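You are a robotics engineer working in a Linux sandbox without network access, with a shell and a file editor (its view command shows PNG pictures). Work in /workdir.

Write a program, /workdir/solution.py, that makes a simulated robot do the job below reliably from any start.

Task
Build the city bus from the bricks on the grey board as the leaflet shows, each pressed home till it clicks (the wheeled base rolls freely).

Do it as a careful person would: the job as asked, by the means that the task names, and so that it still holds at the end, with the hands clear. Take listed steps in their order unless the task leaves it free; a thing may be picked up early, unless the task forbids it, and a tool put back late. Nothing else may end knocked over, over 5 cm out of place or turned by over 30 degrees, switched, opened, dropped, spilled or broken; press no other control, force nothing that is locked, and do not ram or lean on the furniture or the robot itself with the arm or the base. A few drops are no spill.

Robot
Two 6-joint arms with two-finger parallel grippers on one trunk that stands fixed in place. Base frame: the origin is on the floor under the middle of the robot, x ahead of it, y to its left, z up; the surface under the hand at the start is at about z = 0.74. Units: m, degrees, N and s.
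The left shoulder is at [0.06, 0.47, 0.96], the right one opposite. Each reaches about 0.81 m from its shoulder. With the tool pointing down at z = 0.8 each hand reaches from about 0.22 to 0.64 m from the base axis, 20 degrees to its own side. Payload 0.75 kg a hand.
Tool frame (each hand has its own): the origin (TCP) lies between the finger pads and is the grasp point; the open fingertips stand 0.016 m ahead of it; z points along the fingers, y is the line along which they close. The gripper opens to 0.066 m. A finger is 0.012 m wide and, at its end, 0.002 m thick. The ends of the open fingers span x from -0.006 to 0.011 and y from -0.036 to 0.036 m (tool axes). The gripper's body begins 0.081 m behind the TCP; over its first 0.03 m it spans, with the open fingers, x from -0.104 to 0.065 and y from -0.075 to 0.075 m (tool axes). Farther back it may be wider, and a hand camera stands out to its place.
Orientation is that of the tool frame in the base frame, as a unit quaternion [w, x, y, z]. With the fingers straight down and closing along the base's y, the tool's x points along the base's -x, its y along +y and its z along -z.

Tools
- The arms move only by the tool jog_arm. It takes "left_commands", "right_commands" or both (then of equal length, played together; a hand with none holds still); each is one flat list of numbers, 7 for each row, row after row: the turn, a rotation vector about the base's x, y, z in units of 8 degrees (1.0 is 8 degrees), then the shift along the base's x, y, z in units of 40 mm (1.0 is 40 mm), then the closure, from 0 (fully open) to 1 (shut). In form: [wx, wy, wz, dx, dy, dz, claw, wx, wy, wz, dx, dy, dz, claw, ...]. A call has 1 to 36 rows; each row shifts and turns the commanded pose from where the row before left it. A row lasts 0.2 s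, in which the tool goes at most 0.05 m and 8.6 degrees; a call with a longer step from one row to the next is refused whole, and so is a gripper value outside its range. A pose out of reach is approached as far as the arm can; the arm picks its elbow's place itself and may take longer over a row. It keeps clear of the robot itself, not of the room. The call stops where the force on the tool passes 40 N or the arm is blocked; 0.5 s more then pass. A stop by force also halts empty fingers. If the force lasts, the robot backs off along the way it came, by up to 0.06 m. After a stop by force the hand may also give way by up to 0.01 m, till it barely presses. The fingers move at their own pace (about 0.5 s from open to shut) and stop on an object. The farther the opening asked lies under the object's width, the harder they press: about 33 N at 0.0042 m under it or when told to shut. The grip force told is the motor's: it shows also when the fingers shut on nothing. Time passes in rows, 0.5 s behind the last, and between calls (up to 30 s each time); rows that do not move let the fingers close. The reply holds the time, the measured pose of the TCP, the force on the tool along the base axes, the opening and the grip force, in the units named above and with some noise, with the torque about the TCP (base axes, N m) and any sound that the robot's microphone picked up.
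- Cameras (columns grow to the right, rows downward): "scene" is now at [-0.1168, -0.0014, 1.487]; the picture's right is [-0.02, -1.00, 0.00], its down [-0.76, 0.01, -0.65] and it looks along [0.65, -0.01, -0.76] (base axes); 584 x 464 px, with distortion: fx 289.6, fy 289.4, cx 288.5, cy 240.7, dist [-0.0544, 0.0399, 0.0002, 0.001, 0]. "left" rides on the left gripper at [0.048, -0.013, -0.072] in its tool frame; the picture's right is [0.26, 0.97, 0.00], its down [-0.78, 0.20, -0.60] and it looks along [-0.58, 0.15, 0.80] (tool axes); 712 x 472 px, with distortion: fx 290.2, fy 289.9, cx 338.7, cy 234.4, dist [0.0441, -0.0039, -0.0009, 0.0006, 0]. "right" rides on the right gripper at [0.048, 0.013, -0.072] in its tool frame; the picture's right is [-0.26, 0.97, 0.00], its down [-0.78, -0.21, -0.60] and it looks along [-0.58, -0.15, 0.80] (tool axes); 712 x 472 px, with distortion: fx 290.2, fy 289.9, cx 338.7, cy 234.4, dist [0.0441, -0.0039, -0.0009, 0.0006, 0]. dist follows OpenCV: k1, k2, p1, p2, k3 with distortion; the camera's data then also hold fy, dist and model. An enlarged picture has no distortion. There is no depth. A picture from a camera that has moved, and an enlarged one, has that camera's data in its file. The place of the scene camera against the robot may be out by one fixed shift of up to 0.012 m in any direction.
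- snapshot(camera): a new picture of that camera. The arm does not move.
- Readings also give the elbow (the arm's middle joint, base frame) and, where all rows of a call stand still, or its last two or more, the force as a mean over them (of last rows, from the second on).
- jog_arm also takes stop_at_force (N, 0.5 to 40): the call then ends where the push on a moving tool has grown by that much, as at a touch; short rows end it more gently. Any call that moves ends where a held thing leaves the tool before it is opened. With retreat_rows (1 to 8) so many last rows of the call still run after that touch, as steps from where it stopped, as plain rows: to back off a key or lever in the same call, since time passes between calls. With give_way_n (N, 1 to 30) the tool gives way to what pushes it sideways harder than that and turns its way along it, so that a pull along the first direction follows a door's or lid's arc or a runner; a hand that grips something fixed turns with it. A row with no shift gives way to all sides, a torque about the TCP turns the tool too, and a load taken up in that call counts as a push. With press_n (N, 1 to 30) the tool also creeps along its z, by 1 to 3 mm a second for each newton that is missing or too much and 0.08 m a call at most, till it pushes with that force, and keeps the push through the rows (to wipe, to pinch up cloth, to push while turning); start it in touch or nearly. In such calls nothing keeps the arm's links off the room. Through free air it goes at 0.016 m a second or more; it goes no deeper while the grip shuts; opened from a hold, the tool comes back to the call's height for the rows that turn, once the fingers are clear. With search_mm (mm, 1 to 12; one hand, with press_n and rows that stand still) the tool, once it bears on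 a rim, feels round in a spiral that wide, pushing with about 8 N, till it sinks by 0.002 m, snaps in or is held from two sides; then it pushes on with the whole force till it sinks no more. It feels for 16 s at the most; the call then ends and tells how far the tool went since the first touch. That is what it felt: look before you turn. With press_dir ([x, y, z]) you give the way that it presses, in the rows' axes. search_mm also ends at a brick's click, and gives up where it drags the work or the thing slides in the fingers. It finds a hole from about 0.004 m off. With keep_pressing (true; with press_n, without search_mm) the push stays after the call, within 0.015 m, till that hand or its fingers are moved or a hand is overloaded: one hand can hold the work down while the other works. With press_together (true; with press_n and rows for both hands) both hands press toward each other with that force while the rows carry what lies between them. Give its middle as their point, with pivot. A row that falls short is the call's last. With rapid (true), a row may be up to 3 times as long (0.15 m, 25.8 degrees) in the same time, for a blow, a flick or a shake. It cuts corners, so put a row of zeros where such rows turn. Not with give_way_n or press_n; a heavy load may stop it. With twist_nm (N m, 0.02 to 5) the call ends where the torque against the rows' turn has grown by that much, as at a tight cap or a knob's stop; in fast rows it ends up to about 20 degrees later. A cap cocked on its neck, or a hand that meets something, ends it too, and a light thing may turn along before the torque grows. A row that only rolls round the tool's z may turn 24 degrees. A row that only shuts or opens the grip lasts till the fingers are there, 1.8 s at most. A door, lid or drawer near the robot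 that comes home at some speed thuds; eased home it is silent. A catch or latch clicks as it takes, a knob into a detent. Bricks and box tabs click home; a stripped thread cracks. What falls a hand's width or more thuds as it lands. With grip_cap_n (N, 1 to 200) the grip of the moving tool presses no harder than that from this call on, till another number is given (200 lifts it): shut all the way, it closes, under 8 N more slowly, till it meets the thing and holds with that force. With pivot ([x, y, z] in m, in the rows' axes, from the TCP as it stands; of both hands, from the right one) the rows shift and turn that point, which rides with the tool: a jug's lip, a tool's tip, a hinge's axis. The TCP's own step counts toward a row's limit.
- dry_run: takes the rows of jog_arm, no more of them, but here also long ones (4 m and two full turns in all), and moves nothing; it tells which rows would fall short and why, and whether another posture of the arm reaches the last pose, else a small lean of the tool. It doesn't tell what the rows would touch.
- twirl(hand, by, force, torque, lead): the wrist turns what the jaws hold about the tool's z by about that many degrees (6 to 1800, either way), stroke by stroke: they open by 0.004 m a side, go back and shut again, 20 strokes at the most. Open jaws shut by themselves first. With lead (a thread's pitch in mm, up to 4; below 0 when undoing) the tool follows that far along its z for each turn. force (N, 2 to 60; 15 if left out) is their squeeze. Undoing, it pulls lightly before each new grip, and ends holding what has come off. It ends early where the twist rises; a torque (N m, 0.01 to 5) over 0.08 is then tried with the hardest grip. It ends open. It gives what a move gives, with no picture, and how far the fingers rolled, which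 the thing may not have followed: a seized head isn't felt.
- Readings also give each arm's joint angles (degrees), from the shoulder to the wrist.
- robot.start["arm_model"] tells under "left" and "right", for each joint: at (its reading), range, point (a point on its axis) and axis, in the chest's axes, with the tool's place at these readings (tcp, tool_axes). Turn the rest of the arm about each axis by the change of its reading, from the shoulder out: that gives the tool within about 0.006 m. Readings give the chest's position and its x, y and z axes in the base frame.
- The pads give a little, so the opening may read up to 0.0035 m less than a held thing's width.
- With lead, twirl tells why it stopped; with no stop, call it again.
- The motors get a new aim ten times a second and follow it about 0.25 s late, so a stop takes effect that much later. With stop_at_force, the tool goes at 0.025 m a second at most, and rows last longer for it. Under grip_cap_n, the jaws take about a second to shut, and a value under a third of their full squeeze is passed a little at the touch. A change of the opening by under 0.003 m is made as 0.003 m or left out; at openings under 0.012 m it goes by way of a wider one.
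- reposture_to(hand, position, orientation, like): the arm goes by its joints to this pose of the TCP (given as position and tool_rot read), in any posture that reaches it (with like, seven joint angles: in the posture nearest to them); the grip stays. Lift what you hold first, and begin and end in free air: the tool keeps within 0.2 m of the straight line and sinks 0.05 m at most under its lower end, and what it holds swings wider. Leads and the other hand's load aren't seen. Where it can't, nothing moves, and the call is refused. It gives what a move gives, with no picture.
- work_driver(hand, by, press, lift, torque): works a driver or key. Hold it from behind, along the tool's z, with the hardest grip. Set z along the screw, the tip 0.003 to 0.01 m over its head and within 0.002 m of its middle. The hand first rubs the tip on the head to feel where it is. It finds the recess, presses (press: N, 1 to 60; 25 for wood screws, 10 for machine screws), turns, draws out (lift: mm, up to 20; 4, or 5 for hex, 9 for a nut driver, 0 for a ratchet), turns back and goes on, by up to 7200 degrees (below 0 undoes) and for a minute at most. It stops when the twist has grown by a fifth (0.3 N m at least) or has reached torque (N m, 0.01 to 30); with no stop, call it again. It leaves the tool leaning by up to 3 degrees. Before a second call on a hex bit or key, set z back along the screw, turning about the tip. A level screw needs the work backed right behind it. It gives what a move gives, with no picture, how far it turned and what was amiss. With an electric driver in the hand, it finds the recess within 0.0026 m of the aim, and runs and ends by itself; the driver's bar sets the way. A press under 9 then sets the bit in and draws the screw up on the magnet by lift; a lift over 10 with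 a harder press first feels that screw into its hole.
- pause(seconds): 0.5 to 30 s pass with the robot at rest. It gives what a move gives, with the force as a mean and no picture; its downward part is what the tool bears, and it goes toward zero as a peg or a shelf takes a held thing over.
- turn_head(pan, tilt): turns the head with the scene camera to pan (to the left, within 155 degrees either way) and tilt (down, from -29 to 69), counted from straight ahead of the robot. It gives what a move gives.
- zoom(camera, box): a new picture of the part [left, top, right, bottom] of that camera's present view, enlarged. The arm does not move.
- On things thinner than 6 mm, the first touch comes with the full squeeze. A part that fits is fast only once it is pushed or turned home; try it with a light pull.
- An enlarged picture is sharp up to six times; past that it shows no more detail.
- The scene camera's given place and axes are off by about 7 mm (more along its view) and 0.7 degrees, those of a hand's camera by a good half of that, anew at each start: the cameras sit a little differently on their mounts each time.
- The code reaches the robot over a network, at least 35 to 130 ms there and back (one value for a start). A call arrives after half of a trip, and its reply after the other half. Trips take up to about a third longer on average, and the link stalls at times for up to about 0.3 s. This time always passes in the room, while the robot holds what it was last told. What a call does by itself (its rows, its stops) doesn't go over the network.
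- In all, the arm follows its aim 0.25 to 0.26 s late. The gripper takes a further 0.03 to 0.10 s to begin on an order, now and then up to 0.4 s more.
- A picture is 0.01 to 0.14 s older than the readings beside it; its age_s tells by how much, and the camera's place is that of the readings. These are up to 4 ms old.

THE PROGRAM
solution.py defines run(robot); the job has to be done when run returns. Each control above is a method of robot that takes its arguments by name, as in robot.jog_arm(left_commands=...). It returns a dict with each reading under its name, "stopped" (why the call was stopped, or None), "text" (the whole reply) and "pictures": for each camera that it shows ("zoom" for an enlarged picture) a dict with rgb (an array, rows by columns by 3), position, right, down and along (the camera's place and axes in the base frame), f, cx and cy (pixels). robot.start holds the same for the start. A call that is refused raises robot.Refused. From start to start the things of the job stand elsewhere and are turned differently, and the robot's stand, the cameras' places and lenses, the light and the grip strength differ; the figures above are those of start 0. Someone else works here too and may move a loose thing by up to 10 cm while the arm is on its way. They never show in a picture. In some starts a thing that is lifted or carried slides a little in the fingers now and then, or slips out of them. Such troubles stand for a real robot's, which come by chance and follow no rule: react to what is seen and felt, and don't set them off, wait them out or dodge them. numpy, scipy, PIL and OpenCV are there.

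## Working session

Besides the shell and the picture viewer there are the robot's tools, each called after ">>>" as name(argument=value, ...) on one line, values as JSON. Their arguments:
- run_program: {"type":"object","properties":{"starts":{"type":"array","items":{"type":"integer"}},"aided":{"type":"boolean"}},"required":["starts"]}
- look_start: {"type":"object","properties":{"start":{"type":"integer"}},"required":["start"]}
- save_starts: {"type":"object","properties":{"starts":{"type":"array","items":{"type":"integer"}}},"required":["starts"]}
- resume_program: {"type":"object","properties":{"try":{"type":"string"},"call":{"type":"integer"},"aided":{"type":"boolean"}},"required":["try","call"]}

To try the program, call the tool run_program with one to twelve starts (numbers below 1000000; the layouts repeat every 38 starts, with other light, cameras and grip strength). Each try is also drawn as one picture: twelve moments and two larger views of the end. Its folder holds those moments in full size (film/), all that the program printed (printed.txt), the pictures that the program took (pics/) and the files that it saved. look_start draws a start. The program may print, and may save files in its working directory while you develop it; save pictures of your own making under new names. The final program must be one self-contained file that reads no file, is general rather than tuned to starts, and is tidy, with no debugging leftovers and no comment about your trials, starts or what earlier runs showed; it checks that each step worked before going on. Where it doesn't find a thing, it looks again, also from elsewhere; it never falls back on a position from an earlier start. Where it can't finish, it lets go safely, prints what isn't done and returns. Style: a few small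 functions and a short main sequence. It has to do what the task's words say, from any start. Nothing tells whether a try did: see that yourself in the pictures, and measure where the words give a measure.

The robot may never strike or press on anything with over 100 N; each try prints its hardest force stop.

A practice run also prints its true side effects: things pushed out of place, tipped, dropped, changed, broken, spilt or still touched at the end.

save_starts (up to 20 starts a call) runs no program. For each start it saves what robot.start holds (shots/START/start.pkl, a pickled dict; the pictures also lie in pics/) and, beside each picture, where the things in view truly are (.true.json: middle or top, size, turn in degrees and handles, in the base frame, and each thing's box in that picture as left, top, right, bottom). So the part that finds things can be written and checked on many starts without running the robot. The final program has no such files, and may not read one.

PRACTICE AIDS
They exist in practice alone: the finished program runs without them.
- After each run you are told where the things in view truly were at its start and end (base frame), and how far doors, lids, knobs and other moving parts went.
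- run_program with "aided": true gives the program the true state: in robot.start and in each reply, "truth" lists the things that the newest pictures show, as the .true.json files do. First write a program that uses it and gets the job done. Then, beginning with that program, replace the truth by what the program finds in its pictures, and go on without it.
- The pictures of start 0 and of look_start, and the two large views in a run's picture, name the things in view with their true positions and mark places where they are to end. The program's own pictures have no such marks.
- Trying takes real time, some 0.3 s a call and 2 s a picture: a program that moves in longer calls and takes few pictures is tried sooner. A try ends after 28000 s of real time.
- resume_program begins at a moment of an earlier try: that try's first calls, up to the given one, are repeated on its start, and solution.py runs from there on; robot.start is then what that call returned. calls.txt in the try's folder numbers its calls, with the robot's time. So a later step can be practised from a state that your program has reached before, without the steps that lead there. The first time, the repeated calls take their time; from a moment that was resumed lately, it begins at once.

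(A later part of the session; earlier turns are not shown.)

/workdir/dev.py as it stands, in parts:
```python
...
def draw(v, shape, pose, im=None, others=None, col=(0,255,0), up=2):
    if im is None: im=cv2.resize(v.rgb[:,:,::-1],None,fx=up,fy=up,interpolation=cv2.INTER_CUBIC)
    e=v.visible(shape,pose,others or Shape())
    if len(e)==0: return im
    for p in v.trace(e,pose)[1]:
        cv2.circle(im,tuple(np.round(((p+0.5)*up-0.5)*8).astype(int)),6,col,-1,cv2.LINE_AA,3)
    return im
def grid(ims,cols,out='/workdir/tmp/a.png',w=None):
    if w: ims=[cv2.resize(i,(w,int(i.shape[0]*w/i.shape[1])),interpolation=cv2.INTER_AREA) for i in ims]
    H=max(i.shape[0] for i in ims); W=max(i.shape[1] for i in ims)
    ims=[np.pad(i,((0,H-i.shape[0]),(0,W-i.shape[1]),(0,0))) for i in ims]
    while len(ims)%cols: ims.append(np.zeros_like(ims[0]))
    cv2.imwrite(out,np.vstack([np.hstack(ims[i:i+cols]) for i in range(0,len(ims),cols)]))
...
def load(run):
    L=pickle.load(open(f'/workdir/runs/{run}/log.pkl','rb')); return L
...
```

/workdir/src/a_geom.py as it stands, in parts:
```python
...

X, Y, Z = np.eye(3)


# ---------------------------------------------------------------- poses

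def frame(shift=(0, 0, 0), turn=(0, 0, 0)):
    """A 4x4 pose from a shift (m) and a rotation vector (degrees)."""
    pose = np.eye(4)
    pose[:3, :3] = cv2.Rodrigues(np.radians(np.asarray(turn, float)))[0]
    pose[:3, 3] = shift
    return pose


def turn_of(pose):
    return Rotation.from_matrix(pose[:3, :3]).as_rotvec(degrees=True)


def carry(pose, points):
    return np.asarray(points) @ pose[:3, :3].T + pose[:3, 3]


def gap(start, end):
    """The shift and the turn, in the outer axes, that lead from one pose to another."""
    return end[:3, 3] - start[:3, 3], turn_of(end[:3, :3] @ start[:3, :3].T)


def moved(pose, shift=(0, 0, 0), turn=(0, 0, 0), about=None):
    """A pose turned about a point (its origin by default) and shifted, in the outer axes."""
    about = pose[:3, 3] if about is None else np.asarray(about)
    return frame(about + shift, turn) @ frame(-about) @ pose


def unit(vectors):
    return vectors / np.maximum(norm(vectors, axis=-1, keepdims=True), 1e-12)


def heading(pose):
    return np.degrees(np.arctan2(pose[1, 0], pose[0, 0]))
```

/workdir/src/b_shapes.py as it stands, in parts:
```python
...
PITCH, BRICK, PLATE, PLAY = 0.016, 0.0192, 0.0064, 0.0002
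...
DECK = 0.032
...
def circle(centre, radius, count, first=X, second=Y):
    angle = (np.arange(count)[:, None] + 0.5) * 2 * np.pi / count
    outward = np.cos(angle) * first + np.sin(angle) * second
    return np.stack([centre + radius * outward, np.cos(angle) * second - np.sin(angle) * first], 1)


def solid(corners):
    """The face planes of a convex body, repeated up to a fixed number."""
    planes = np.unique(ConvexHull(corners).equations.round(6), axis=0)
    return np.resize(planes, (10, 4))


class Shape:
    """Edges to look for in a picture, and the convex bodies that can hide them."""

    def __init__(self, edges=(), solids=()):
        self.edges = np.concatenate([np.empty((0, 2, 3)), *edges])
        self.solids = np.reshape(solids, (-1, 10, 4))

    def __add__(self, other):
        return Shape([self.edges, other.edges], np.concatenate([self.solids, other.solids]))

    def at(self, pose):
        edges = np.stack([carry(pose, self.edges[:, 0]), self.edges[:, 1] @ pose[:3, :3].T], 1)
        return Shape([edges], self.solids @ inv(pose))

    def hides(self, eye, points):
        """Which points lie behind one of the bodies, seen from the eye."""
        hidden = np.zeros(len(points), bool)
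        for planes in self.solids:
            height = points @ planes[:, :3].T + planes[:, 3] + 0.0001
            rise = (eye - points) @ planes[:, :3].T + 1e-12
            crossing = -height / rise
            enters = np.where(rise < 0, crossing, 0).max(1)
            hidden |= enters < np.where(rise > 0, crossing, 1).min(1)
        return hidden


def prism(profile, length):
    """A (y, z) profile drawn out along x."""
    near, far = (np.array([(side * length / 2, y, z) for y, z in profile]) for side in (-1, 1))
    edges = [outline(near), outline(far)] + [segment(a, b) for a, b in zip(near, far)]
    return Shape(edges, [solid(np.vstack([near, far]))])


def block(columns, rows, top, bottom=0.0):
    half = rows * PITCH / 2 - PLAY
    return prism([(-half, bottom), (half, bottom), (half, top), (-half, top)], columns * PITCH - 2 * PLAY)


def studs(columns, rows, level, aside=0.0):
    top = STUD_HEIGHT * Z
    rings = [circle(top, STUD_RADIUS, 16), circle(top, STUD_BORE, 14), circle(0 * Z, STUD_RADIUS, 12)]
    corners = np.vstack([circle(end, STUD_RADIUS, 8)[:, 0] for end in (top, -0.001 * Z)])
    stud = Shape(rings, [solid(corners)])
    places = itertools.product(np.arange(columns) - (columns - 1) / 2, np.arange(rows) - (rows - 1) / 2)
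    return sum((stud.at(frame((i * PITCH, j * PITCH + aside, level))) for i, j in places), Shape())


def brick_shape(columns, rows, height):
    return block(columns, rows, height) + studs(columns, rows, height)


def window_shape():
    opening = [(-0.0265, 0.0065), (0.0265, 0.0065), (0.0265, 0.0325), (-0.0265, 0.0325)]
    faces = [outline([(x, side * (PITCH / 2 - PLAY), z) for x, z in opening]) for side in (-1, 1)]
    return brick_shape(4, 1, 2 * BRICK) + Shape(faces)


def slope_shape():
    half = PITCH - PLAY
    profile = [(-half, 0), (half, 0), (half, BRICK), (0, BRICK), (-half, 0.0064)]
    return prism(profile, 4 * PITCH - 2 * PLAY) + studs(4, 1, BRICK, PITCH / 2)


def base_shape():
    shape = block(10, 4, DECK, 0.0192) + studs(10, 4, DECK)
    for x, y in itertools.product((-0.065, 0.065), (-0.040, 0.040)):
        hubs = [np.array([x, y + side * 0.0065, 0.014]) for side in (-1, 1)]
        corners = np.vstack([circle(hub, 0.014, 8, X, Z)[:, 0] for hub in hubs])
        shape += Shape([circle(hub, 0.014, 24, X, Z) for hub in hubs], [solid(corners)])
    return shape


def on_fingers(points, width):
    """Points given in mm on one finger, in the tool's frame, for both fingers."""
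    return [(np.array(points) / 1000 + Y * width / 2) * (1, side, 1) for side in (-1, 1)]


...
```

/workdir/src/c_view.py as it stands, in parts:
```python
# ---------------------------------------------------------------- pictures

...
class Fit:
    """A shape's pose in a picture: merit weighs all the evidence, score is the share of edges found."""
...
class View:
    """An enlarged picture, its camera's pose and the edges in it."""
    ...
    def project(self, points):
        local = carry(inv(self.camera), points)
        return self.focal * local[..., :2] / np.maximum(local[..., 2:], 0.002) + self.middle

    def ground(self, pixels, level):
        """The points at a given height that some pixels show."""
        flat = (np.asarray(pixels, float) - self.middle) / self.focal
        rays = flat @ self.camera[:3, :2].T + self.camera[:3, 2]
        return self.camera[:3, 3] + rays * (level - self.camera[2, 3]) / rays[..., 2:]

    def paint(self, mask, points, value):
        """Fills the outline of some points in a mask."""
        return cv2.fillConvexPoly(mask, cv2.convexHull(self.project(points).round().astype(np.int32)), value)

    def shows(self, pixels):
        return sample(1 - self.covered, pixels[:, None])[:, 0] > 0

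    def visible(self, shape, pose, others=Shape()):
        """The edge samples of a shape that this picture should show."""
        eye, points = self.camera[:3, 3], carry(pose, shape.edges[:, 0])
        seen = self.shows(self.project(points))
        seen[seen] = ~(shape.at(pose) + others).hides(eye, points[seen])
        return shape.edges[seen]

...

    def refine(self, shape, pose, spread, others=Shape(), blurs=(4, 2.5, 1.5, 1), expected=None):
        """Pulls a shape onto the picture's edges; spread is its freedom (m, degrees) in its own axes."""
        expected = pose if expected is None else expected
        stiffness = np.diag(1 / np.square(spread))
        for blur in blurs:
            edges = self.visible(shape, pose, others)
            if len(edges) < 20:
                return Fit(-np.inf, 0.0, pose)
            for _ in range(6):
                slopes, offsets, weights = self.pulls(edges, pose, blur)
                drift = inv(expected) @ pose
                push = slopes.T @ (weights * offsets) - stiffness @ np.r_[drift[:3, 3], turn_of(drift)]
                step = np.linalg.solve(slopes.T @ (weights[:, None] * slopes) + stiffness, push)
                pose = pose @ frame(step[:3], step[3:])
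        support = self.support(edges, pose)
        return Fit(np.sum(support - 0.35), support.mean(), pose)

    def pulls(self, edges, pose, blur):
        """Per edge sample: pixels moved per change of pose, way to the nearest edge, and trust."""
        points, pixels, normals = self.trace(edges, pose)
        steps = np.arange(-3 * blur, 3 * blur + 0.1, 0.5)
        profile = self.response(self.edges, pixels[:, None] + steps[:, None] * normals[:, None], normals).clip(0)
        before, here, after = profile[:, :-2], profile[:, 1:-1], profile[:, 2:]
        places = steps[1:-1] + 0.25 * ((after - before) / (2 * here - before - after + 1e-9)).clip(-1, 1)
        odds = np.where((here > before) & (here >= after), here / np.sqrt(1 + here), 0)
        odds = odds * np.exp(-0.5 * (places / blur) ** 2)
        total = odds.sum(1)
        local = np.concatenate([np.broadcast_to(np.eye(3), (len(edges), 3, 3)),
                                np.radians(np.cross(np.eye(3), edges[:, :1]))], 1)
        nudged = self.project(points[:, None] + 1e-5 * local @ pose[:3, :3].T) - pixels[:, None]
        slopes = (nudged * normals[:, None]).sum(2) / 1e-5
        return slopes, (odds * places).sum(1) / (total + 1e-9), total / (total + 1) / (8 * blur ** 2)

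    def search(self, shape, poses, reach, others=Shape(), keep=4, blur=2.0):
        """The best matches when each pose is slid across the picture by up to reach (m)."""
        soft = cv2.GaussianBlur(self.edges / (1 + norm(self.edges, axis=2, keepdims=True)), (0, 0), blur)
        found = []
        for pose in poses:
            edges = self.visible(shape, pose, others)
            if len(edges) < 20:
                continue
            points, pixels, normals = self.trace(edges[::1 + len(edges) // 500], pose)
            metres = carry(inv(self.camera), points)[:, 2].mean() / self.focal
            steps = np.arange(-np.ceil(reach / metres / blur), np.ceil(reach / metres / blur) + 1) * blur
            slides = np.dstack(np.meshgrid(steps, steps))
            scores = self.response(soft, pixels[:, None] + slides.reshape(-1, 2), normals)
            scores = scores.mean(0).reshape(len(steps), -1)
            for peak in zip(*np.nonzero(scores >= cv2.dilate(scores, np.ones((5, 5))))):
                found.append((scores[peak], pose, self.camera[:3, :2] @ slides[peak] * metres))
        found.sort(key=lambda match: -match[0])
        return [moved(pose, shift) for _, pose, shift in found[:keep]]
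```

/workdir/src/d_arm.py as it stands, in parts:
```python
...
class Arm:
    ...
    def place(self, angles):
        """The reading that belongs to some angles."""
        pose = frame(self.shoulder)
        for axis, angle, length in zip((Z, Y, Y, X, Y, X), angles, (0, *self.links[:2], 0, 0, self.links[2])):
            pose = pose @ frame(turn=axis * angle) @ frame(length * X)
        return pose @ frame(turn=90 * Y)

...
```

```bash
cd /workdir
python - <<'E'
p='/workdir/src/a_geom.py'; s=open(p).read()
s=s.replace('''X, Y, Z = np.eye(3)
''','''X, Y, Z = np.eye(3)


class Setback(Exception):
    """A step did not go as planned."""
''')
s=s.replace('''def carry(pose, points):
    return np.asarray(points) @ pose[:3, :3].T + pose[:3, 3]
''','''def carry(pose, points):
    return np.asarray(points) @ pose[:3, :3].T + pose[:3, 3]
''')
s=s[:s.index("def heading")]+'''def lattice(*ranges):
    return np.array(list(itertools.product(*ranges)))


QUARTER_TURNS = [frame(turn=turn) for turn in Rotation.create_group("O").as_rotvec(degrees=True)]


def uppermost(pose):
    """The one of a pose's own six directions that points up most."""
    return max(QUARTER_TURNS, key=lambda turn: pose[2] @ turn[:, 2])[:3, 2].round()


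def levelled(pose):
    return moved(pose, turn=np.degrees(np.cross(pose[:3, :3] @ uppermost(pose), Z)))


'''
open(p,'w').write(s)

p='/workdir/src/b_shapes.py'; s=open(p).read()
a=s.index("def solid(corners)"); b=s.index("def prism")
s=s[:a]+'''class Shape:
    """Edges to look for in a picture, and convex bodies (face planes, a ball round each) that can hide them."""

    def __init__(self, edges=(), planes=(), balls=()):
        self.edges = np.concatenate([np.empty((0, 2, 3)), *edges])
        self.planes, self.balls = np.reshape(planes, (-1, 10, 4)), np.reshape(balls, (-1, 4))
        self.points = self.edges[:, 0]

    def __add__(self, other):
        return Shape([self.edges, other.edges], np.r_[self.planes, other.planes], np.r_[self.balls, other.balls])

    def at(self, pose):
        edges = np.stack([carry(pose, self.points), self.edges[:, 1] @ pose[:3, :3].T], 1)
        return Shape([edges], self.planes @ inv(pose), np.c_[carry(pose, self.balls[:, :3]), self.balls[:, 3]])

    def box(self):
        """Middle and size."""
        return (self.points.min(0) + self.points.max(0)) / 2, np.ptp(self.points, axis=0)

    def hides(self, eye, points):
        """Which points lie behind one of the bodies, seen from the eye."""
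        centres = self.balls[:, :3] - eye
        passes = (centres ** 2).sum(1) - (unit(points - eye) @ centres.T) ** 2
        point, body = np.nonzero(passes < self.balls[:, 3] ** 2)
        height = (self.planes[body, :, :3] @ points[point, :, None])[..., 0] + self.planes[body, :, 3] + 0.0001
        rise = (self.planes @ (*eye, 1))[body] - height + 1e-12
        enters, leaves = np.where(rise < 0, -height / rise, 0).max(1), np.where(rise > 0, -height / rise, 1).min(1)
        return np.bincount(point[enters < leaves], minlength=len(points)) > 0


def solid(edges, corners):
    planes = np.unique(ConvexHull(corners).equations.round(6), axis=0)
    centre = corners.mean(0)
    return Shape(edges, np.resize(planes, (10, 4)), [*centre, norm(corners - centre, axis=1).max()])


'''+s[b:]
s=s.replace("return Shape(edges, [solid(np.vstack([near, far]))])","return solid(edges, np.vstack([near, far]))")
s=s.replace("stud = Shape(rings, [solid(corners)])","stud = solid(rings, corners)")
s=s.replace("places = itertools.product(","places = lattice(")
a=s.index("def base_shape"); b=s.index("def on_fingers")
s=s[:a]+'''def base_shape():
    hubs = (-0.0065 * Y, 0.0065 * Y)
    corners = np.vstack([circle(hub, 0.014, 8, X, Z)[:, 0] for hub in hubs])
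    wheel = solid([circle(hub, 0.014, 40, X, Z) for hub in hubs], corners)
    wheels = (wheel.at(frame(place)) for place in lattice((-0.065, 0.065), (-0.040, 0.040), [0.014]))
    return sum(wheels, block(10, 4, DECK, BRICK) + studs(10, 4, DECK))


'''+s[b:]
s=s.rstrip()+'''


# ---------------------------------------------------------------- the leaflet

@dataclass(eq=False)
class Kind:
    """A sort of piece; turns are those about its upright axis that leave it looking the same."""
    colour: str
    name: str
    shape: Shape
    turns: tuple = (0, 180)


@dataclass(eq=False)
class Thing:
    kind: Kind
    pose: np.ndarray

    def body(self):
        return self.kind.shape.at(self.pose)


BASE = Kind("black", "wheeled base", base_shape())
BEAM = Kind("blue", "1x8 brick", brick_shape(8, 1, BRICK))
BONNET = Kind("red", "sloped brick", slope_shape(), (0,))
SIDE_WINDOW = Kind("yellow", "window", window_shape())
END_WINDOW = Kind("white", "window", window_shape())
ROOF = Kind("red", "4x4 plate", brick_shape(4, 4, PLATE), (0, 90, 180, 270))
SIGN = Kind("yellow", "1x2 brick", brick_shape(2, 1, BRICK))


def slot(kind, ahead, left, above_deck, turn=0):
    """A piece in its place on the base, so many studs from the middle."""
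    return Thing(kind, frame((ahead * PITCH, left * PITCH, DECK + above_deck), turn * Z))


LEAFLET = [slot(BEAM, -1, 1.5, 0), slot(BEAM, -1, -1.5, 0),
           slot(BONNET, 4, 0, 0, 90),
           slot(SIDE_WINDOW, -1, 1.5, BRICK), slot(SIDE_WINDOW, -1, -1.5, BRICK),
           slot(END_WINDOW, 2.5, 0, BRICK, 90), slot(END_WINDOW, -4.5, 0, BRICK, 90),
           slot(ROOF, -3, 0, 3 * BRICK), slot(ROOF, 1, 0, 3 * BRICK),
           slot(SIGN, 2.5, 0, 3 * BRICK + PLATE, 90)]


def bodies(things):
    return sum((thing.body() for thing in things), Shape())


def bus_after(steps):
    return Kind("black", "bus", BASE.shape + bodies(LEAFLET[:steps]), (0,)) if steps else BASE


'''
open(p,'w').write(s)

p='/workdir/src/c_view.py'; s=open(p).read()
s=s.replace("eye, points = self.camera[:3, 3], carry(pose, shape.edges[:, 0])","eye, points = self.camera[:3, 3], carry(pose, shape.points)")
a=s.index("    def refine"); b=s.index("    def pulls")
s=s[:a]+'''    def refine(self, shape, start, others=Shape(), blurs=(4, 2.5, 1.5, 1), degrees=4):
        """Pulls a shape onto the picture's edges; it is free by about a centimetre and so many degrees."""
        pose, stiffness = start, np.diag(np.repeat([0.01, degrees], 3) ** -2.0)
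        for blur in blurs:
            edges = self.visible(shape, pose, others)
            if len(edges) < 20:
                return Fit(-np.inf, 0.0, start)
            for _ in range(5):
                slopes, offsets, weights = self.pulls(edges, pose, blur)
                drift = inv(start) @ pose
                push = slopes.T @ (weights * offsets) - stiffness @ np.r_[drift[:3, 3], turn_of(drift)]
                step = np.linalg.solve(slopes.T @ (weights[:, None] * slopes) + stiffness, push)
                pose = pose @ frame(step[:3], step[3:])
        support = self.support(edges, pose)
        return Fit(np.sum(support - 0.35), support.mean(), pose)

'''+s[b:]
s=s.replace("edges[::1 + len(edges) // 500]","edges[::1 + len(edges) // 300]")
s=s.rstrip()+'''

    def find(self, shape, poses, reach, others=Shape(), keep=4):
        """The best fit near some poses, tried against its look-alikes: slightly rolled, or a stud further on."""
        trials = self.search(shape, poses, reach, others, keep) + poses[:1]
        best = max(self.refine(shape, trial, others) for trial in trials)
        top = shape.points[:, 2].max() * Z
        hops = [moved(np.eye(4), turn=angle * axis, about=top) for angle in (-7, -3, 3, 7) for axis in (X, Y)]
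        hops += [frame(step * axis) for step in (-PITCH, PITCH) for axis in (X, Y)]
        for _ in range(4):
            rival = max(self.refine(shape, best.pose @ hop, others, (2, 1)) for hop in hops)
            if rival.merit <= best.merit + 2:
                break
            best = rival
        return best


'''
open(p,'w').write(s)
E
cat > src/e_survey.py <<'E'
# ---------------------------------------------------------------- looking over the table

TABLE, BOARD_HEIGHT = 0.74, 0.006
BOARD = Kind("grey", "board", prism([(-0.38, -BOARD_HEIGHT), (0.38, -BOARD_HEIGHT), (0.38, 0), (-0.38, 0)], 0.31))
FOUND = 0.45


def colour_mask(view, colour):
    """Where a colour shows. White on a white table is told by its corners alone."""
    hue, vivid, light = cv2.split(cv2.cvtColor(cv2.blur(view.rgb, (3, 3)), cv2.COLOR_RGB2HSV).astype(np.float32))
    light /= np.percentile(light, 70)
    hues = {"red": 0, "yellow": 23, "blue": 110}
    if colour in hues:
        mask = (abs((hue - hues[colour] + 90) % 180 - 90) < 9) & (vivid > 150) & (light > 0.15)
    elif colour == "black":
        mask = (light < 0.3) & (vivid < 150)
    else:
        pale = cv2.erode(np.uint8((vivid < 80) & (cv2.blur(light, (5, 5)) > 0.4)), np.ones((7, 7)))
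        mask = (cv2.cornerMinEigenVal(light, 5) > 0.0002) & (pale > 0)
    return cv2.morphologyEx(np.uint8(mask), cv2.MORPH_CLOSE, np.ones((11, 11)))


def resting_poses(kind, point):
    """The ways in which a piece may lie on the table with its middle at a point."""
    sides = [0 * X, 90 * X, 90 * Y, 180 * X] + [-90 * X, -90 * Y, 141 * X] * (kind is BONNET)
    middle = frame(-kind.shape.box()[0])
    return [frame(point, yaw * Z) @ frame(turn=side) @ middle
            for side in sides[:1 if kind.colour == "black" else None] for yaw in range(0, 360, 8)]


class Table:
    """What lies where, as the head's camera sees it."""

    def __init__(self, robot):
        self.robot, self.things, self.steps = robot, [], 0
        self.turn_head(0)
        places = lattice(np.arange(0.36, 0.62, 0.04), np.arange(-0.2, 0.21, 0.04), [TABLE], range(-6, 7, 3))
        top = Shape([BOARD.shape.edges[BOARD.shape.points[:, 2] == 0][::4]])
        fit = self.whole.find(top, [frame(place[:3], place[3] * Z) for place in places], 0.025)
        if fit.score < FOUND:
            raise Setback("the grey board is not in sight")
        self.board = Thing(BOARD, self.lowered(levelled(fit.pose), fit.pose[:3, 3], TABLE + BOARD_HEIGHT))

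    def turn_head(self, pan):
        self.robot.turn_head(pan=pan, tilt=52)
        self.size = np.array(self.robot.start["pictures"]["scene"]["rgb"].shape[1::-1])
        self.whole = View(self.robot.zoom(camera="scene", box=[0, 0, *self.size.tolist()]))

    def look(self, point, span):
        """An enlarged picture, about span metres wide, around a point."""
        half = self.whole.focal * span / 2 / carry(inv(self.whole.camera), point)[2] * self.size / self.size[0]
        middle = np.clip(self.whole.project(point), half, self.size - half)
        return View(self.robot.zoom(camera="scene", box=np.r_[middle - half, middle + half].round().tolist()))

    def lowered(self, pose, point, level):
        """A pose slid along the line of sight until one of its points is at a level."""
        return moved(pose, self.whole.ground(self.whole.project(point), level) - point)

    def settled(self, kind, pose):
        """A fitted piece, set on the board or on the table beside it."""
        if norm(gap(pose, levelled(pose))[1]) < 3:
            pose = levelled(pose)
        points = carry(pose, kind.shape.points)
        lowest = points[points[:, 2] < points[:, 2].min() + 0.001].mean(0)
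        foot = self.whole.ground(self.whole.project(lowest), TABLE + BOARD_HEIGHT)
        return Thing(kind, self.lowered(pose, lowest, TABLE + BOARD_HEIGHT * (self.inside_board(foot) > 0)))

    def inside_board(self, points):
        return (BOARD.shape.box()[1] / 2 - abs(carry(inv(self.board.pose), points)))[..., :2].min(-1)

    def patches(self, views, colour):
        """The middles and radii of patches of a colour that no known thing explains, largest first."""
        found = []
        for side, view in views:
            strip = lattice((-0.23, 0.26), (side - 0.24, side + 0.24), [0]) + self.board.pose[:3, 3]
            mask = colour_mask(view, colour) & view.paint(0 * view.covered, strip, 1)
            for thing in self.things:
                mask &= cv2.erode(view.paint(1 - view.covered, thing.body().points, 0), np.ones((7, 7)))
            _, _, stats, middles = cv2.connectedComponentsWithStats(mask)
            for (_, _, width, height, area), point in zip(stats[1:], view.ground(middles[1:], TABLE + 0.02)):
                metres = norm(point - view.camera[:3, 3]) / view.focal
                if area * metres ** 2 > 0.008 ** 2 and abs(point[1] - self.board.pose[1, 3] - side) < 0.16:
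                    weight = area * np.exp(min(self.inside_board(point), 0) / 0.05)
                    found.append((weight, point, max(width, height) * metres / 2))
        return [patch[1:] for patch in sorted(found, key=lambda patch: -patch[0])]

    def recognise(self, kinds, point, radius):
        """The piece, of one of these kinds, that a close look at a patch shows."""
        view, others = self.look(point, 0.28), bodies(self.things)
        view.edges *= cv2.dilate(colour_mask(view, kinds[0].colour), np.ones((25, 25)))[..., None] | (kinds[0].colour in ("black", "white"))
        reach = np.clip(0.6 * radius, 0.025, 0.05)
        fits = {kind: view.find(kind.shape, resting_poses(kind, point), reach, others, 12) for kind in set(kinds)}
        kind = max(fits, key=fits.get)
        return self.settled(kind, fits[kind].pose) if fits[kind].score > FOUND else None

    def survey(self):
        """Finds the bus and the loose pieces: first where they last lay, then by their colours."""
        missing = [bus_after(self.steps)] + [step.kind for step in LEAFLET[self.steps:]]
        views = [(side, self.look(self.board.pose[:3, 3] + side * Y, 0.56)) for side in (-0.45, -0.15, 0.15, 0.45)]
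        self.things = []
        for colour in ("black", "blue", "red", "yellow", "white"):
            passed = 0
            while kinds := [kind for kind in missing if kind.colour == colour]:
                patches = self.patches(views, colour)[passed:6]
                if not patches:
                    break
                if thing := self.recognise(kinds, *patches[0]):
                    self.things.append(thing)
                    missing.remove(thing.kind)
                else:
                    passed += 1


E
cat >> dev.py <<'E'
def pic(l):
    z=dict(l['pic']); z['rgb']=cv2.imdecode(z['rgb'],1); return z
class Fake:
    """replays scene zooms of run 010 by warping the stored pictures"""
    def __init__(s,n):
        s.start=pickle.load(open(f'/workdir/shots/{n}/start.pkl','rb')); L=[l for l in load(f'010_start{n}') if 'pic' in l]; s.P=[pic(l) for l in L]; s.truth=L[0]['truth']; s.n=0
    def turn_head(s,**k): pass
    def zoom(s,camera,box):
        s.n+=1; W=s.P[0]; k=584/(box[2]-box[0]); z=dict(W,f=W['f']*k,cx=(W['cx']-box[0])*k,cy=(W['cy']-box[1])*k); out=np.zeros((464,584,3),np.uint8)
        K=lambda p:np.array([[p['f'],0,p['cx']],[0,p['f'],p['cy']],[0,0,1]])@np.array([p[a] for a in('right','down','along')])
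        def cost(p):
            c=K(p)@inv(K(z))@(292,232,1); return norm(c[:2]/c[2]-(292,232))/150+abs(np.log(p['f']/z['f']))*2
        for p in sorted(s.P,key=cost)[::-1]: cv2.warpPerspective(p['rgb'],K(z)@inv(K(p)),(584,464),out,cv2.INTER_CUBIC,cv2.BORDER_TRANSPARENT)
        z['rgb']=out; return {'pictures':{'zoom':z}}
E
cat > tmp/t9.py <<'E'
exec(open('dev.py').read())
f0=View.find; S=[]
def f1(s,*a,**k): r=f0(s,*a,**k); S.append('%.2f/%d'%(r.score,max(r.merit,-999))); return r
View.find=f1
ims=[]
for n in map(int,sys.argv[1:]):
    R=Fake(n); t=time.time(); S.clear(); T=Table(R); t1=time.time(); T.survey(); print(n,'board',T.board.pose[:3,3]*1000,'t %.1f %.1f'%(t1-t,time.time()-t1),'pics',R.n,'n',len(T.things),' '.join(S))
    o=[]
    for th in T.things:
        c=carry(th.pose,th.kind.shape.box()[0]); u=min(R.truth,key=lambda u:norm(c-u['centre'])); o.append('%s %s %d/%d'%(th.kind.colour[:3],((c-u['centre'])*1000).round().astype(int).tolist(),np.degrees(np.arccos(min(1,th.pose[2,2]))),u['tilt']))
    print('   ','; '.join(o))
    for y in(.25,-.3):
        v=T.look(np.array([.47,y,.75]),.58); im=None
        for th in T.things+[T.board]: im=draw(v,th.kind.shape,th.pose,im,up=1)
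        ims.append(im[40:400])
grid(ims,2 if len(ims)<7 else 4)
E
python tmp/t9.py 6 11 19
```

```text
6 board [511.39   0.25 746.  ] t 0.4 31.5 pics 16 n 11 0.63/99 0.71/737 0.75/249 0.81/282 0.58/92 0.73/322 0.56/80 0.74/330 0.77/169 0.82/66 0.82/230 0.51/22 0.66/106 0.76/29 0.79/214 0.76/194
    bla [29, -1, -6] 0/0; blu [17, 0, 0] 0/0; blu [20, 11, 0] 0/0; red [19, 7, 0] 0/0; red [19, 1, 0] 0/0; red [18, 2, 0] 0/0; yel [21, 7, 0] 0/0; yel [-115, -89, 3] 179/0; yel [-119, -81, -2] 90/0; whi [21, 10, 0] 0/0; whi [25, 10, 0] 0/0
11 board [483.67  34.58 746.  ] t 0.4 32.0 pics 16 n 11 0.74/139 0.73/780 0.76/252 0.79/269 0.63/63 0.73/327 0.74/82 0.76/350 0.78/176 0.63/57 0.78/210 0.74/52 0.73/184 0.88/74 0.68/159 0.76/198
    bla [2, -2, 0] 0/0; blu [1, -2, 0] 0/0; blu [0, 4, 0] 0/0; red [-1, -2, 0] 7/8; red [1, 3, 0] 0/0; red [0, -1, 0] 0/0; yel [0, -4, 0] 0/0; yel [1, 2, 0] 0/0; yel [0, 4, 0] 90/90; whi [2, 3, 0] 0/0; whi [1, 3, 0] 0/0
19 board [417.28  41.93 746.  ] t 0.4 33.7 pics 16 n 11 0.76/147 0.71/782 0.80/281 0.79/273 0.54/77 0.69/288 0.85/108 0.76/349 0.77/172 0.66/64 0.78/211 0.67/62 0.80/217 0.82/92 0.83/234 0.77/202
    bla [-16, 17, 0] 0/0; blu [-8, 11, 0] 0/0; blu [-15, 20, 0] 0/0; red [-13, 19, 0] 0/0; red [-12, 9, 0] 0/0; red [-13, 17, 0] 0/0; yel [-11, 18, 0] 0/0; yel [-12, 12, 0] 0/0; yel [-7, 13, 0] 90/90; whi [-10, 11, 0] 0/0; whi [-6, 10, 0] 0/0
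```

```bash
cd /workdir; ls; ls src exp tmp runs; wc -l src/*
```

```text
dev.py
exp
mont.py
old
pics
runs
shots
solution.py
src
start0
tmp
exp:
base.py
dbg.py
e1.py
e2.py
e3.py
e4.py
e5.py
e6.py
e7.py
e8.py
e9.py

runs:
002_start0
003_start0
004_start0
005_start0
006_start0
007_start9
008_start0
008_start3
008_start9
009_start0
010_start1
010_start10
010_start11
010_start12
010_start13
010_start18
010_start19
010_start6
010_start8
011_start8
012_start8

src:
a_geom.py
b_shapes.py
c_view.py
d_arm.py
e_survey.py

tmp:
a.png
b.png
finger.pkl
fits.pkl
lay.py
t8.py
t9.py
   66 src/a_geom.py
  176 src/b_shapes.py
  147 src/c_view.py
  119 src/d_arm.py
  113 src/e_survey.py
  621 total
```

```bash
cd /workdir; cat src/a_geom.py src/b_shapes.py
```

```text
"""Builds the city bus of the leaflet, brick by brick, guided by the cameras."""
import itertools
from dataclasses import dataclass, field

import cv2
import numpy as np
from numpy.linalg import inv, norm
from scipy.spatial import ConvexHull
from scipy.spatial.transform import Rotation

X, Y, Z = np.eye(3)


class Setback(Exception):
    """A step did not go as planned."""


# ---------------------------------------------------------------- poses

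def frame(shift=(0, 0, 0), turn=(0, 0, 0)):
    """A 4x4 pose from a shift (m) and a rotation vector (degrees)."""
    pose = np.eye(4)
    pose[:3, :3] = cv2.Rodrigues(np.radians(np.asarray(turn, float)))[0]
    pose[:3, 3] = shift
    return pose


def turn_of(pose):
    return Rotation.from_matrix(pose[:3, :3]).as_rotvec(degrees=True)


def carry(pose, points):
    return np.asarray(points) @ pose[:3, :3].T + pose[:3, 3]


def gap(start, end):
    """The shift and the turn, in the outer axes, that lead from one pose to another."""
    return end[:3, 3] - start[:3, 3], turn_of(end[:3, :3] @ start[:3, :3].T)


def moved(pose, shift=(0, 0, 0), turn=(0, 0, 0), about=None):
    """A pose turned about a point (its origin by default) and shifted, in the outer axes."""
    about = pose[:3, 3] if about is None else np.asarray(about)
    return frame(about + shift, turn) @ frame(-about) @ pose


def unit(vectors):
    return vectors / np.maximum(norm(vectors, axis=-1, keepdims=True), 1e-12)


def lattice(*ranges):
    return np.array(list(itertools.product(*ranges)))


QUARTER_TURNS = [frame(turn=turn) for turn in Rotation.create_group("O").as_rotvec(degrees=True)]


def uppermost(pose):
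    """The one of a pose's own six directions that points up most."""
    return max(QUARTER_TURNS, key=lambda turn: pose[2] @ turn[:, 2])[:3, 2].round()


def levelled(pose):
    return moved(pose, turn=np.degrees(np.cross(pose[:3, :3] @ uppermost(pose), Z)))


# ---------------------------------------------------------------- shapes

PITCH, BRICK, PLATE, PLAY = 0.016, 0.0192, 0.0064, 0.0002
STUD_HEIGHT, STUD_RADIUS, STUD_BORE = 0.0042, 0.0047, 0.0029
DECK = 0.032
SPACING = 0.0015


def segment(start, end):
    """Samples (point, tangent) along a straight edge."""
    start, end = np.asarray(start, float), np.asarray(end, float)
    count = max(2, round(norm(end - start) / SPACING))
    points = start + np.outer((np.arange(count) + 0.5) / count, end - start)
    return np.stack([points, np.tile(unit(end - start), (count, 1))], 1)


def outline(corners):
    return np.concatenate([segment(a, b) for a, b in zip(corners, np.roll(corners, -1, 0))])


def circle(centre, radius, count, first=X, second=Y):
    angle = (np.arange(count)[:, None] + 0.5) * 2 * np.pi / count
    outward = np.cos(angle) * first + np.sin(angle) * second
    return np.stack([centre + radius * outward, np.cos(angle) * second - np.sin(angle) * first], 1)


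class Shape:
    """Edges to look for in a picture, and convex bodies (face planes, a ball round each) that can hide them."""

    def __init__(self, edges=(), planes=(), balls=()):
        self.edges = np.concatenate([np.empty((0, 2, 3)), *edges])
        self.planes, self.balls = np.reshape(planes, (-1, 10, 4)), np.reshape(balls, (-1, 4))
        self.points = self.edges[:, 0]

    def __add__(self, other):
        return Shape([self.edges, other.edges], np.r_[self.planes, other.planes], np.r_[self.balls, other.balls])

    def at(self, pose):
        edges = np.stack([carry(pose, self.points), self.edges[:, 1] @ pose[:3, :3].T], 1)
        return Shape([edges], self.planes @ inv(pose), np.c_[carry(pose, self.balls[:, :3]), self.balls[:, 3]])

    def box(self):
        """Middle and size."""
        return (self.points.min(0) + self.points.max(0)) / 2, np.ptp(self.points, axis=0)

    def hides(self, eye, points):
        """Which points lie behind one of the bodies, seen from the eye."""
        centres = self.balls[:, :3] - eye
        passes = (centres ** 2).sum(1) - (unit(points - eye) @ centres.T) ** 2
        point, body = np.nonzero(passes < self.balls[:, 3] ** 2)
        height = (self.planes[body, :, :3] @ points[point, :, None])[..., 0] + self.planes[body, :, 3] + 0.0001
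        rise = (self.planes @ (*eye, 1))[body] - height + 1e-12
        enters, leaves = np.where(rise < 0, -height / rise, 0).max(1), np.where(rise > 0, -height / rise, 1).min(1)
        return np.bincount(point[enters < leaves], minlength=len(points)) > 0


def solid(edges, corners):
    planes = np.unique(ConvexHull(corners).equations.round(6), axis=0)
    centre = corners.mean(0)
    return Shape(edges, np.resize(planes, (10, 4)), [*centre, norm(corners - centre, axis=1).max()])


def prism(profile, length):
    """A (y, z) profile drawn out along x."""
    near, far = (np.array([(side * length / 2, y, z) for y, z in profile]) for side in (-1, 1))
    edges = [outline(near), outline(far)] + [segment(a, b) for a, b in zip(near, far)]
    return solid(edges, np.vstack([near, far]))


def block(columns, rows, top, bottom=0.0):
    half = rows * PITCH / 2 - PLAY
    return prism([(-half, bottom), (half, bottom), (half, top), (-half, top)], columns * PITCH - 2 * PLAY)


def studs(columns, rows, level, aside=0.0):
    top = STUD_HEIGHT * Z
    rings = [circle(top, STUD_RADIUS, 16), circle(top, STUD_BORE, 14), circle(0 * Z, STUD_RADIUS, 12)]
    corners = np.vstack([circle(end, STUD_RADIUS, 8)[:, 0] for end in (top, -0.001 * Z)])
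    stud = solid(rings, corners)
    places = lattice(np.arange(columns) - (columns - 1) / 2, np.arange(rows) - (rows - 1) / 2)
    return sum((stud.at(frame((i * PITCH, j * PITCH + aside, level))) for i, j in places), Shape())


def brick_shape(columns, rows, height):
    return block(columns, rows, height) + studs(columns, rows, height)


def window_shape():
    opening = [(-0.0265, 0.0065), (0.0265, 0.0065), (0.0265, 0.0325), (-0.0265, 0.0325)]
    faces = [outline([(x, side * (PITCH / 2 - PLAY), z) for x, z in opening]) for side in (-1, 1)]
    return brick_shape(4, 1, 2 * BRICK) + Shape(faces)


def slope_shape():
    half = PITCH - PLAY
    profile = [(-half, 0), (half, 0), (half, BRICK), (0, BRICK), (-half, 0.0064)]
    return prism(profile, 4 * PITCH - 2 * PLAY) + studs(4, 1, BRICK, PITCH / 2)


def base_shape():
    hubs = (-0.0065 * Y, 0.0065 * Y)
    corners = np.vstack([circle(hub, 0.014, 8, X, Z)[:, 0] for hub in hubs])
    wheel = solid([circle(hub, 0.014, 40, X, Z) for hub in hubs], corners)
    wheels = (wheel.at(frame(place)) for place in lattice((-0.065, 0.065), (-0.040, 0.040), [0.014]))
    return sum(wheels, block(10, 4, DECK, BRICK) + studs(10, 4, DECK))


def on_fingers(points, width):
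    """Points given in mm on one finger, in the tool's frame, for both fingers."""
    return [(np.array(points) / 1000 + Y * width / 2) * (1, side, 1) for side in (-1, 1)]


def finger_shape(width):
    rims = [((8.0, 0, 16.5), (-1.66, 0, 16.45)), ((-1.66, 0, 16.45), (-14.8, 3.62, -20)),
            ((7.93, 1.9, 17.13), (13.0, 12.64, -8))]
    return Shape([segment(*ends) for rim in rims for ends in on_fingers(rim, width)])


def finger_hulls(width):
    blade = [(9.2, -0.6, 17.5), (9.2, 2.6, 17.5), (-2.4, -0.6, 17.5), (-2.4, 2.6, 17.5),
             (21.5, 5, -45), (21.5, 29, -45), (-25, 5, -45), (-25, 20, -45)]
    knuckle = [(30, 5, -47), (30, 26, -47), (34, 5, -58), (34, 28, -58), (15, 5, -38), (15, 28, -38),
               (-27, 5, -45), (-27, 5, -66), (-27, 28, -66), (33, 5, -66), (33, 28, -66)]
    return on_fingers(blade, width) + on_fingers(knuckle, width)


# ---------------------------------------------------------------- the leaflet

@dataclass(eq=False)
class Kind:
    """A sort of piece; turns are those about its upright axis that leave it looking the same."""
    colour: str
    name: str
    shape: Shape
    turns: tuple = (0, 180)


@dataclass(eq=False)
class Thing:
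    kind: Kind
    pose: np.ndarray

    def body(self):
        return self.kind.shape.at(self.pose)


BASE = Kind("black", "wheeled base", base_shape())
BEAM = Kind("blue", "1x8 brick", brick_shape(8, 1, BRICK))
BONNET = Kind("red", "sloped brick", slope_shape(), (0,))
SIDE_WINDOW = Kind("yellow", "window", window_shape())
END_WINDOW = Kind("white", "window", window_shape())
ROOF = Kind("red", "4x4 plate", brick_shape(4, 4, PLATE), (0, 90, 180, 270))
SIGN = Kind("yellow", "1x2 brick", brick_shape(2, 1, BRICK))


def slot(kind, ahead, left, above_deck, turn=0):
    """A piece in its place on the base, so many studs from the middle."""
    return Thing(kind, frame((ahead * PITCH, left * PITCH, DECK + above_deck), turn * Z))


LEAFLET = [slot(BEAM, -1, 1.5, 0), slot(BEAM, -1, -1.5, 0),
           slot(BONNET, 4, 0, 0, 90),
           slot(SIDE_WINDOW, -1, 1.5, BRICK), slot(SIDE_WINDOW, -1, -1.5, BRICK),
           slot(END_WINDOW, 2.5, 0, BRICK, 90), slot(END_WINDOW, -4.5, 0, BRICK, 90),
           slot(ROOF, -3, 0, 3 * BRICK), slot(ROOF, 1, 0, 3 * BRICK),
           slot(SIGN, 2.5, 0, 3 * BRICK + PLATE, 90)]


def bodies(things):
    return sum((thing.body() for thing in things), Shape())


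def bus_after(steps):
    return Kind("black", "bus", BASE.shape + bodies(LEAFLET[:steps]), (0,)) if steps else BASE
```

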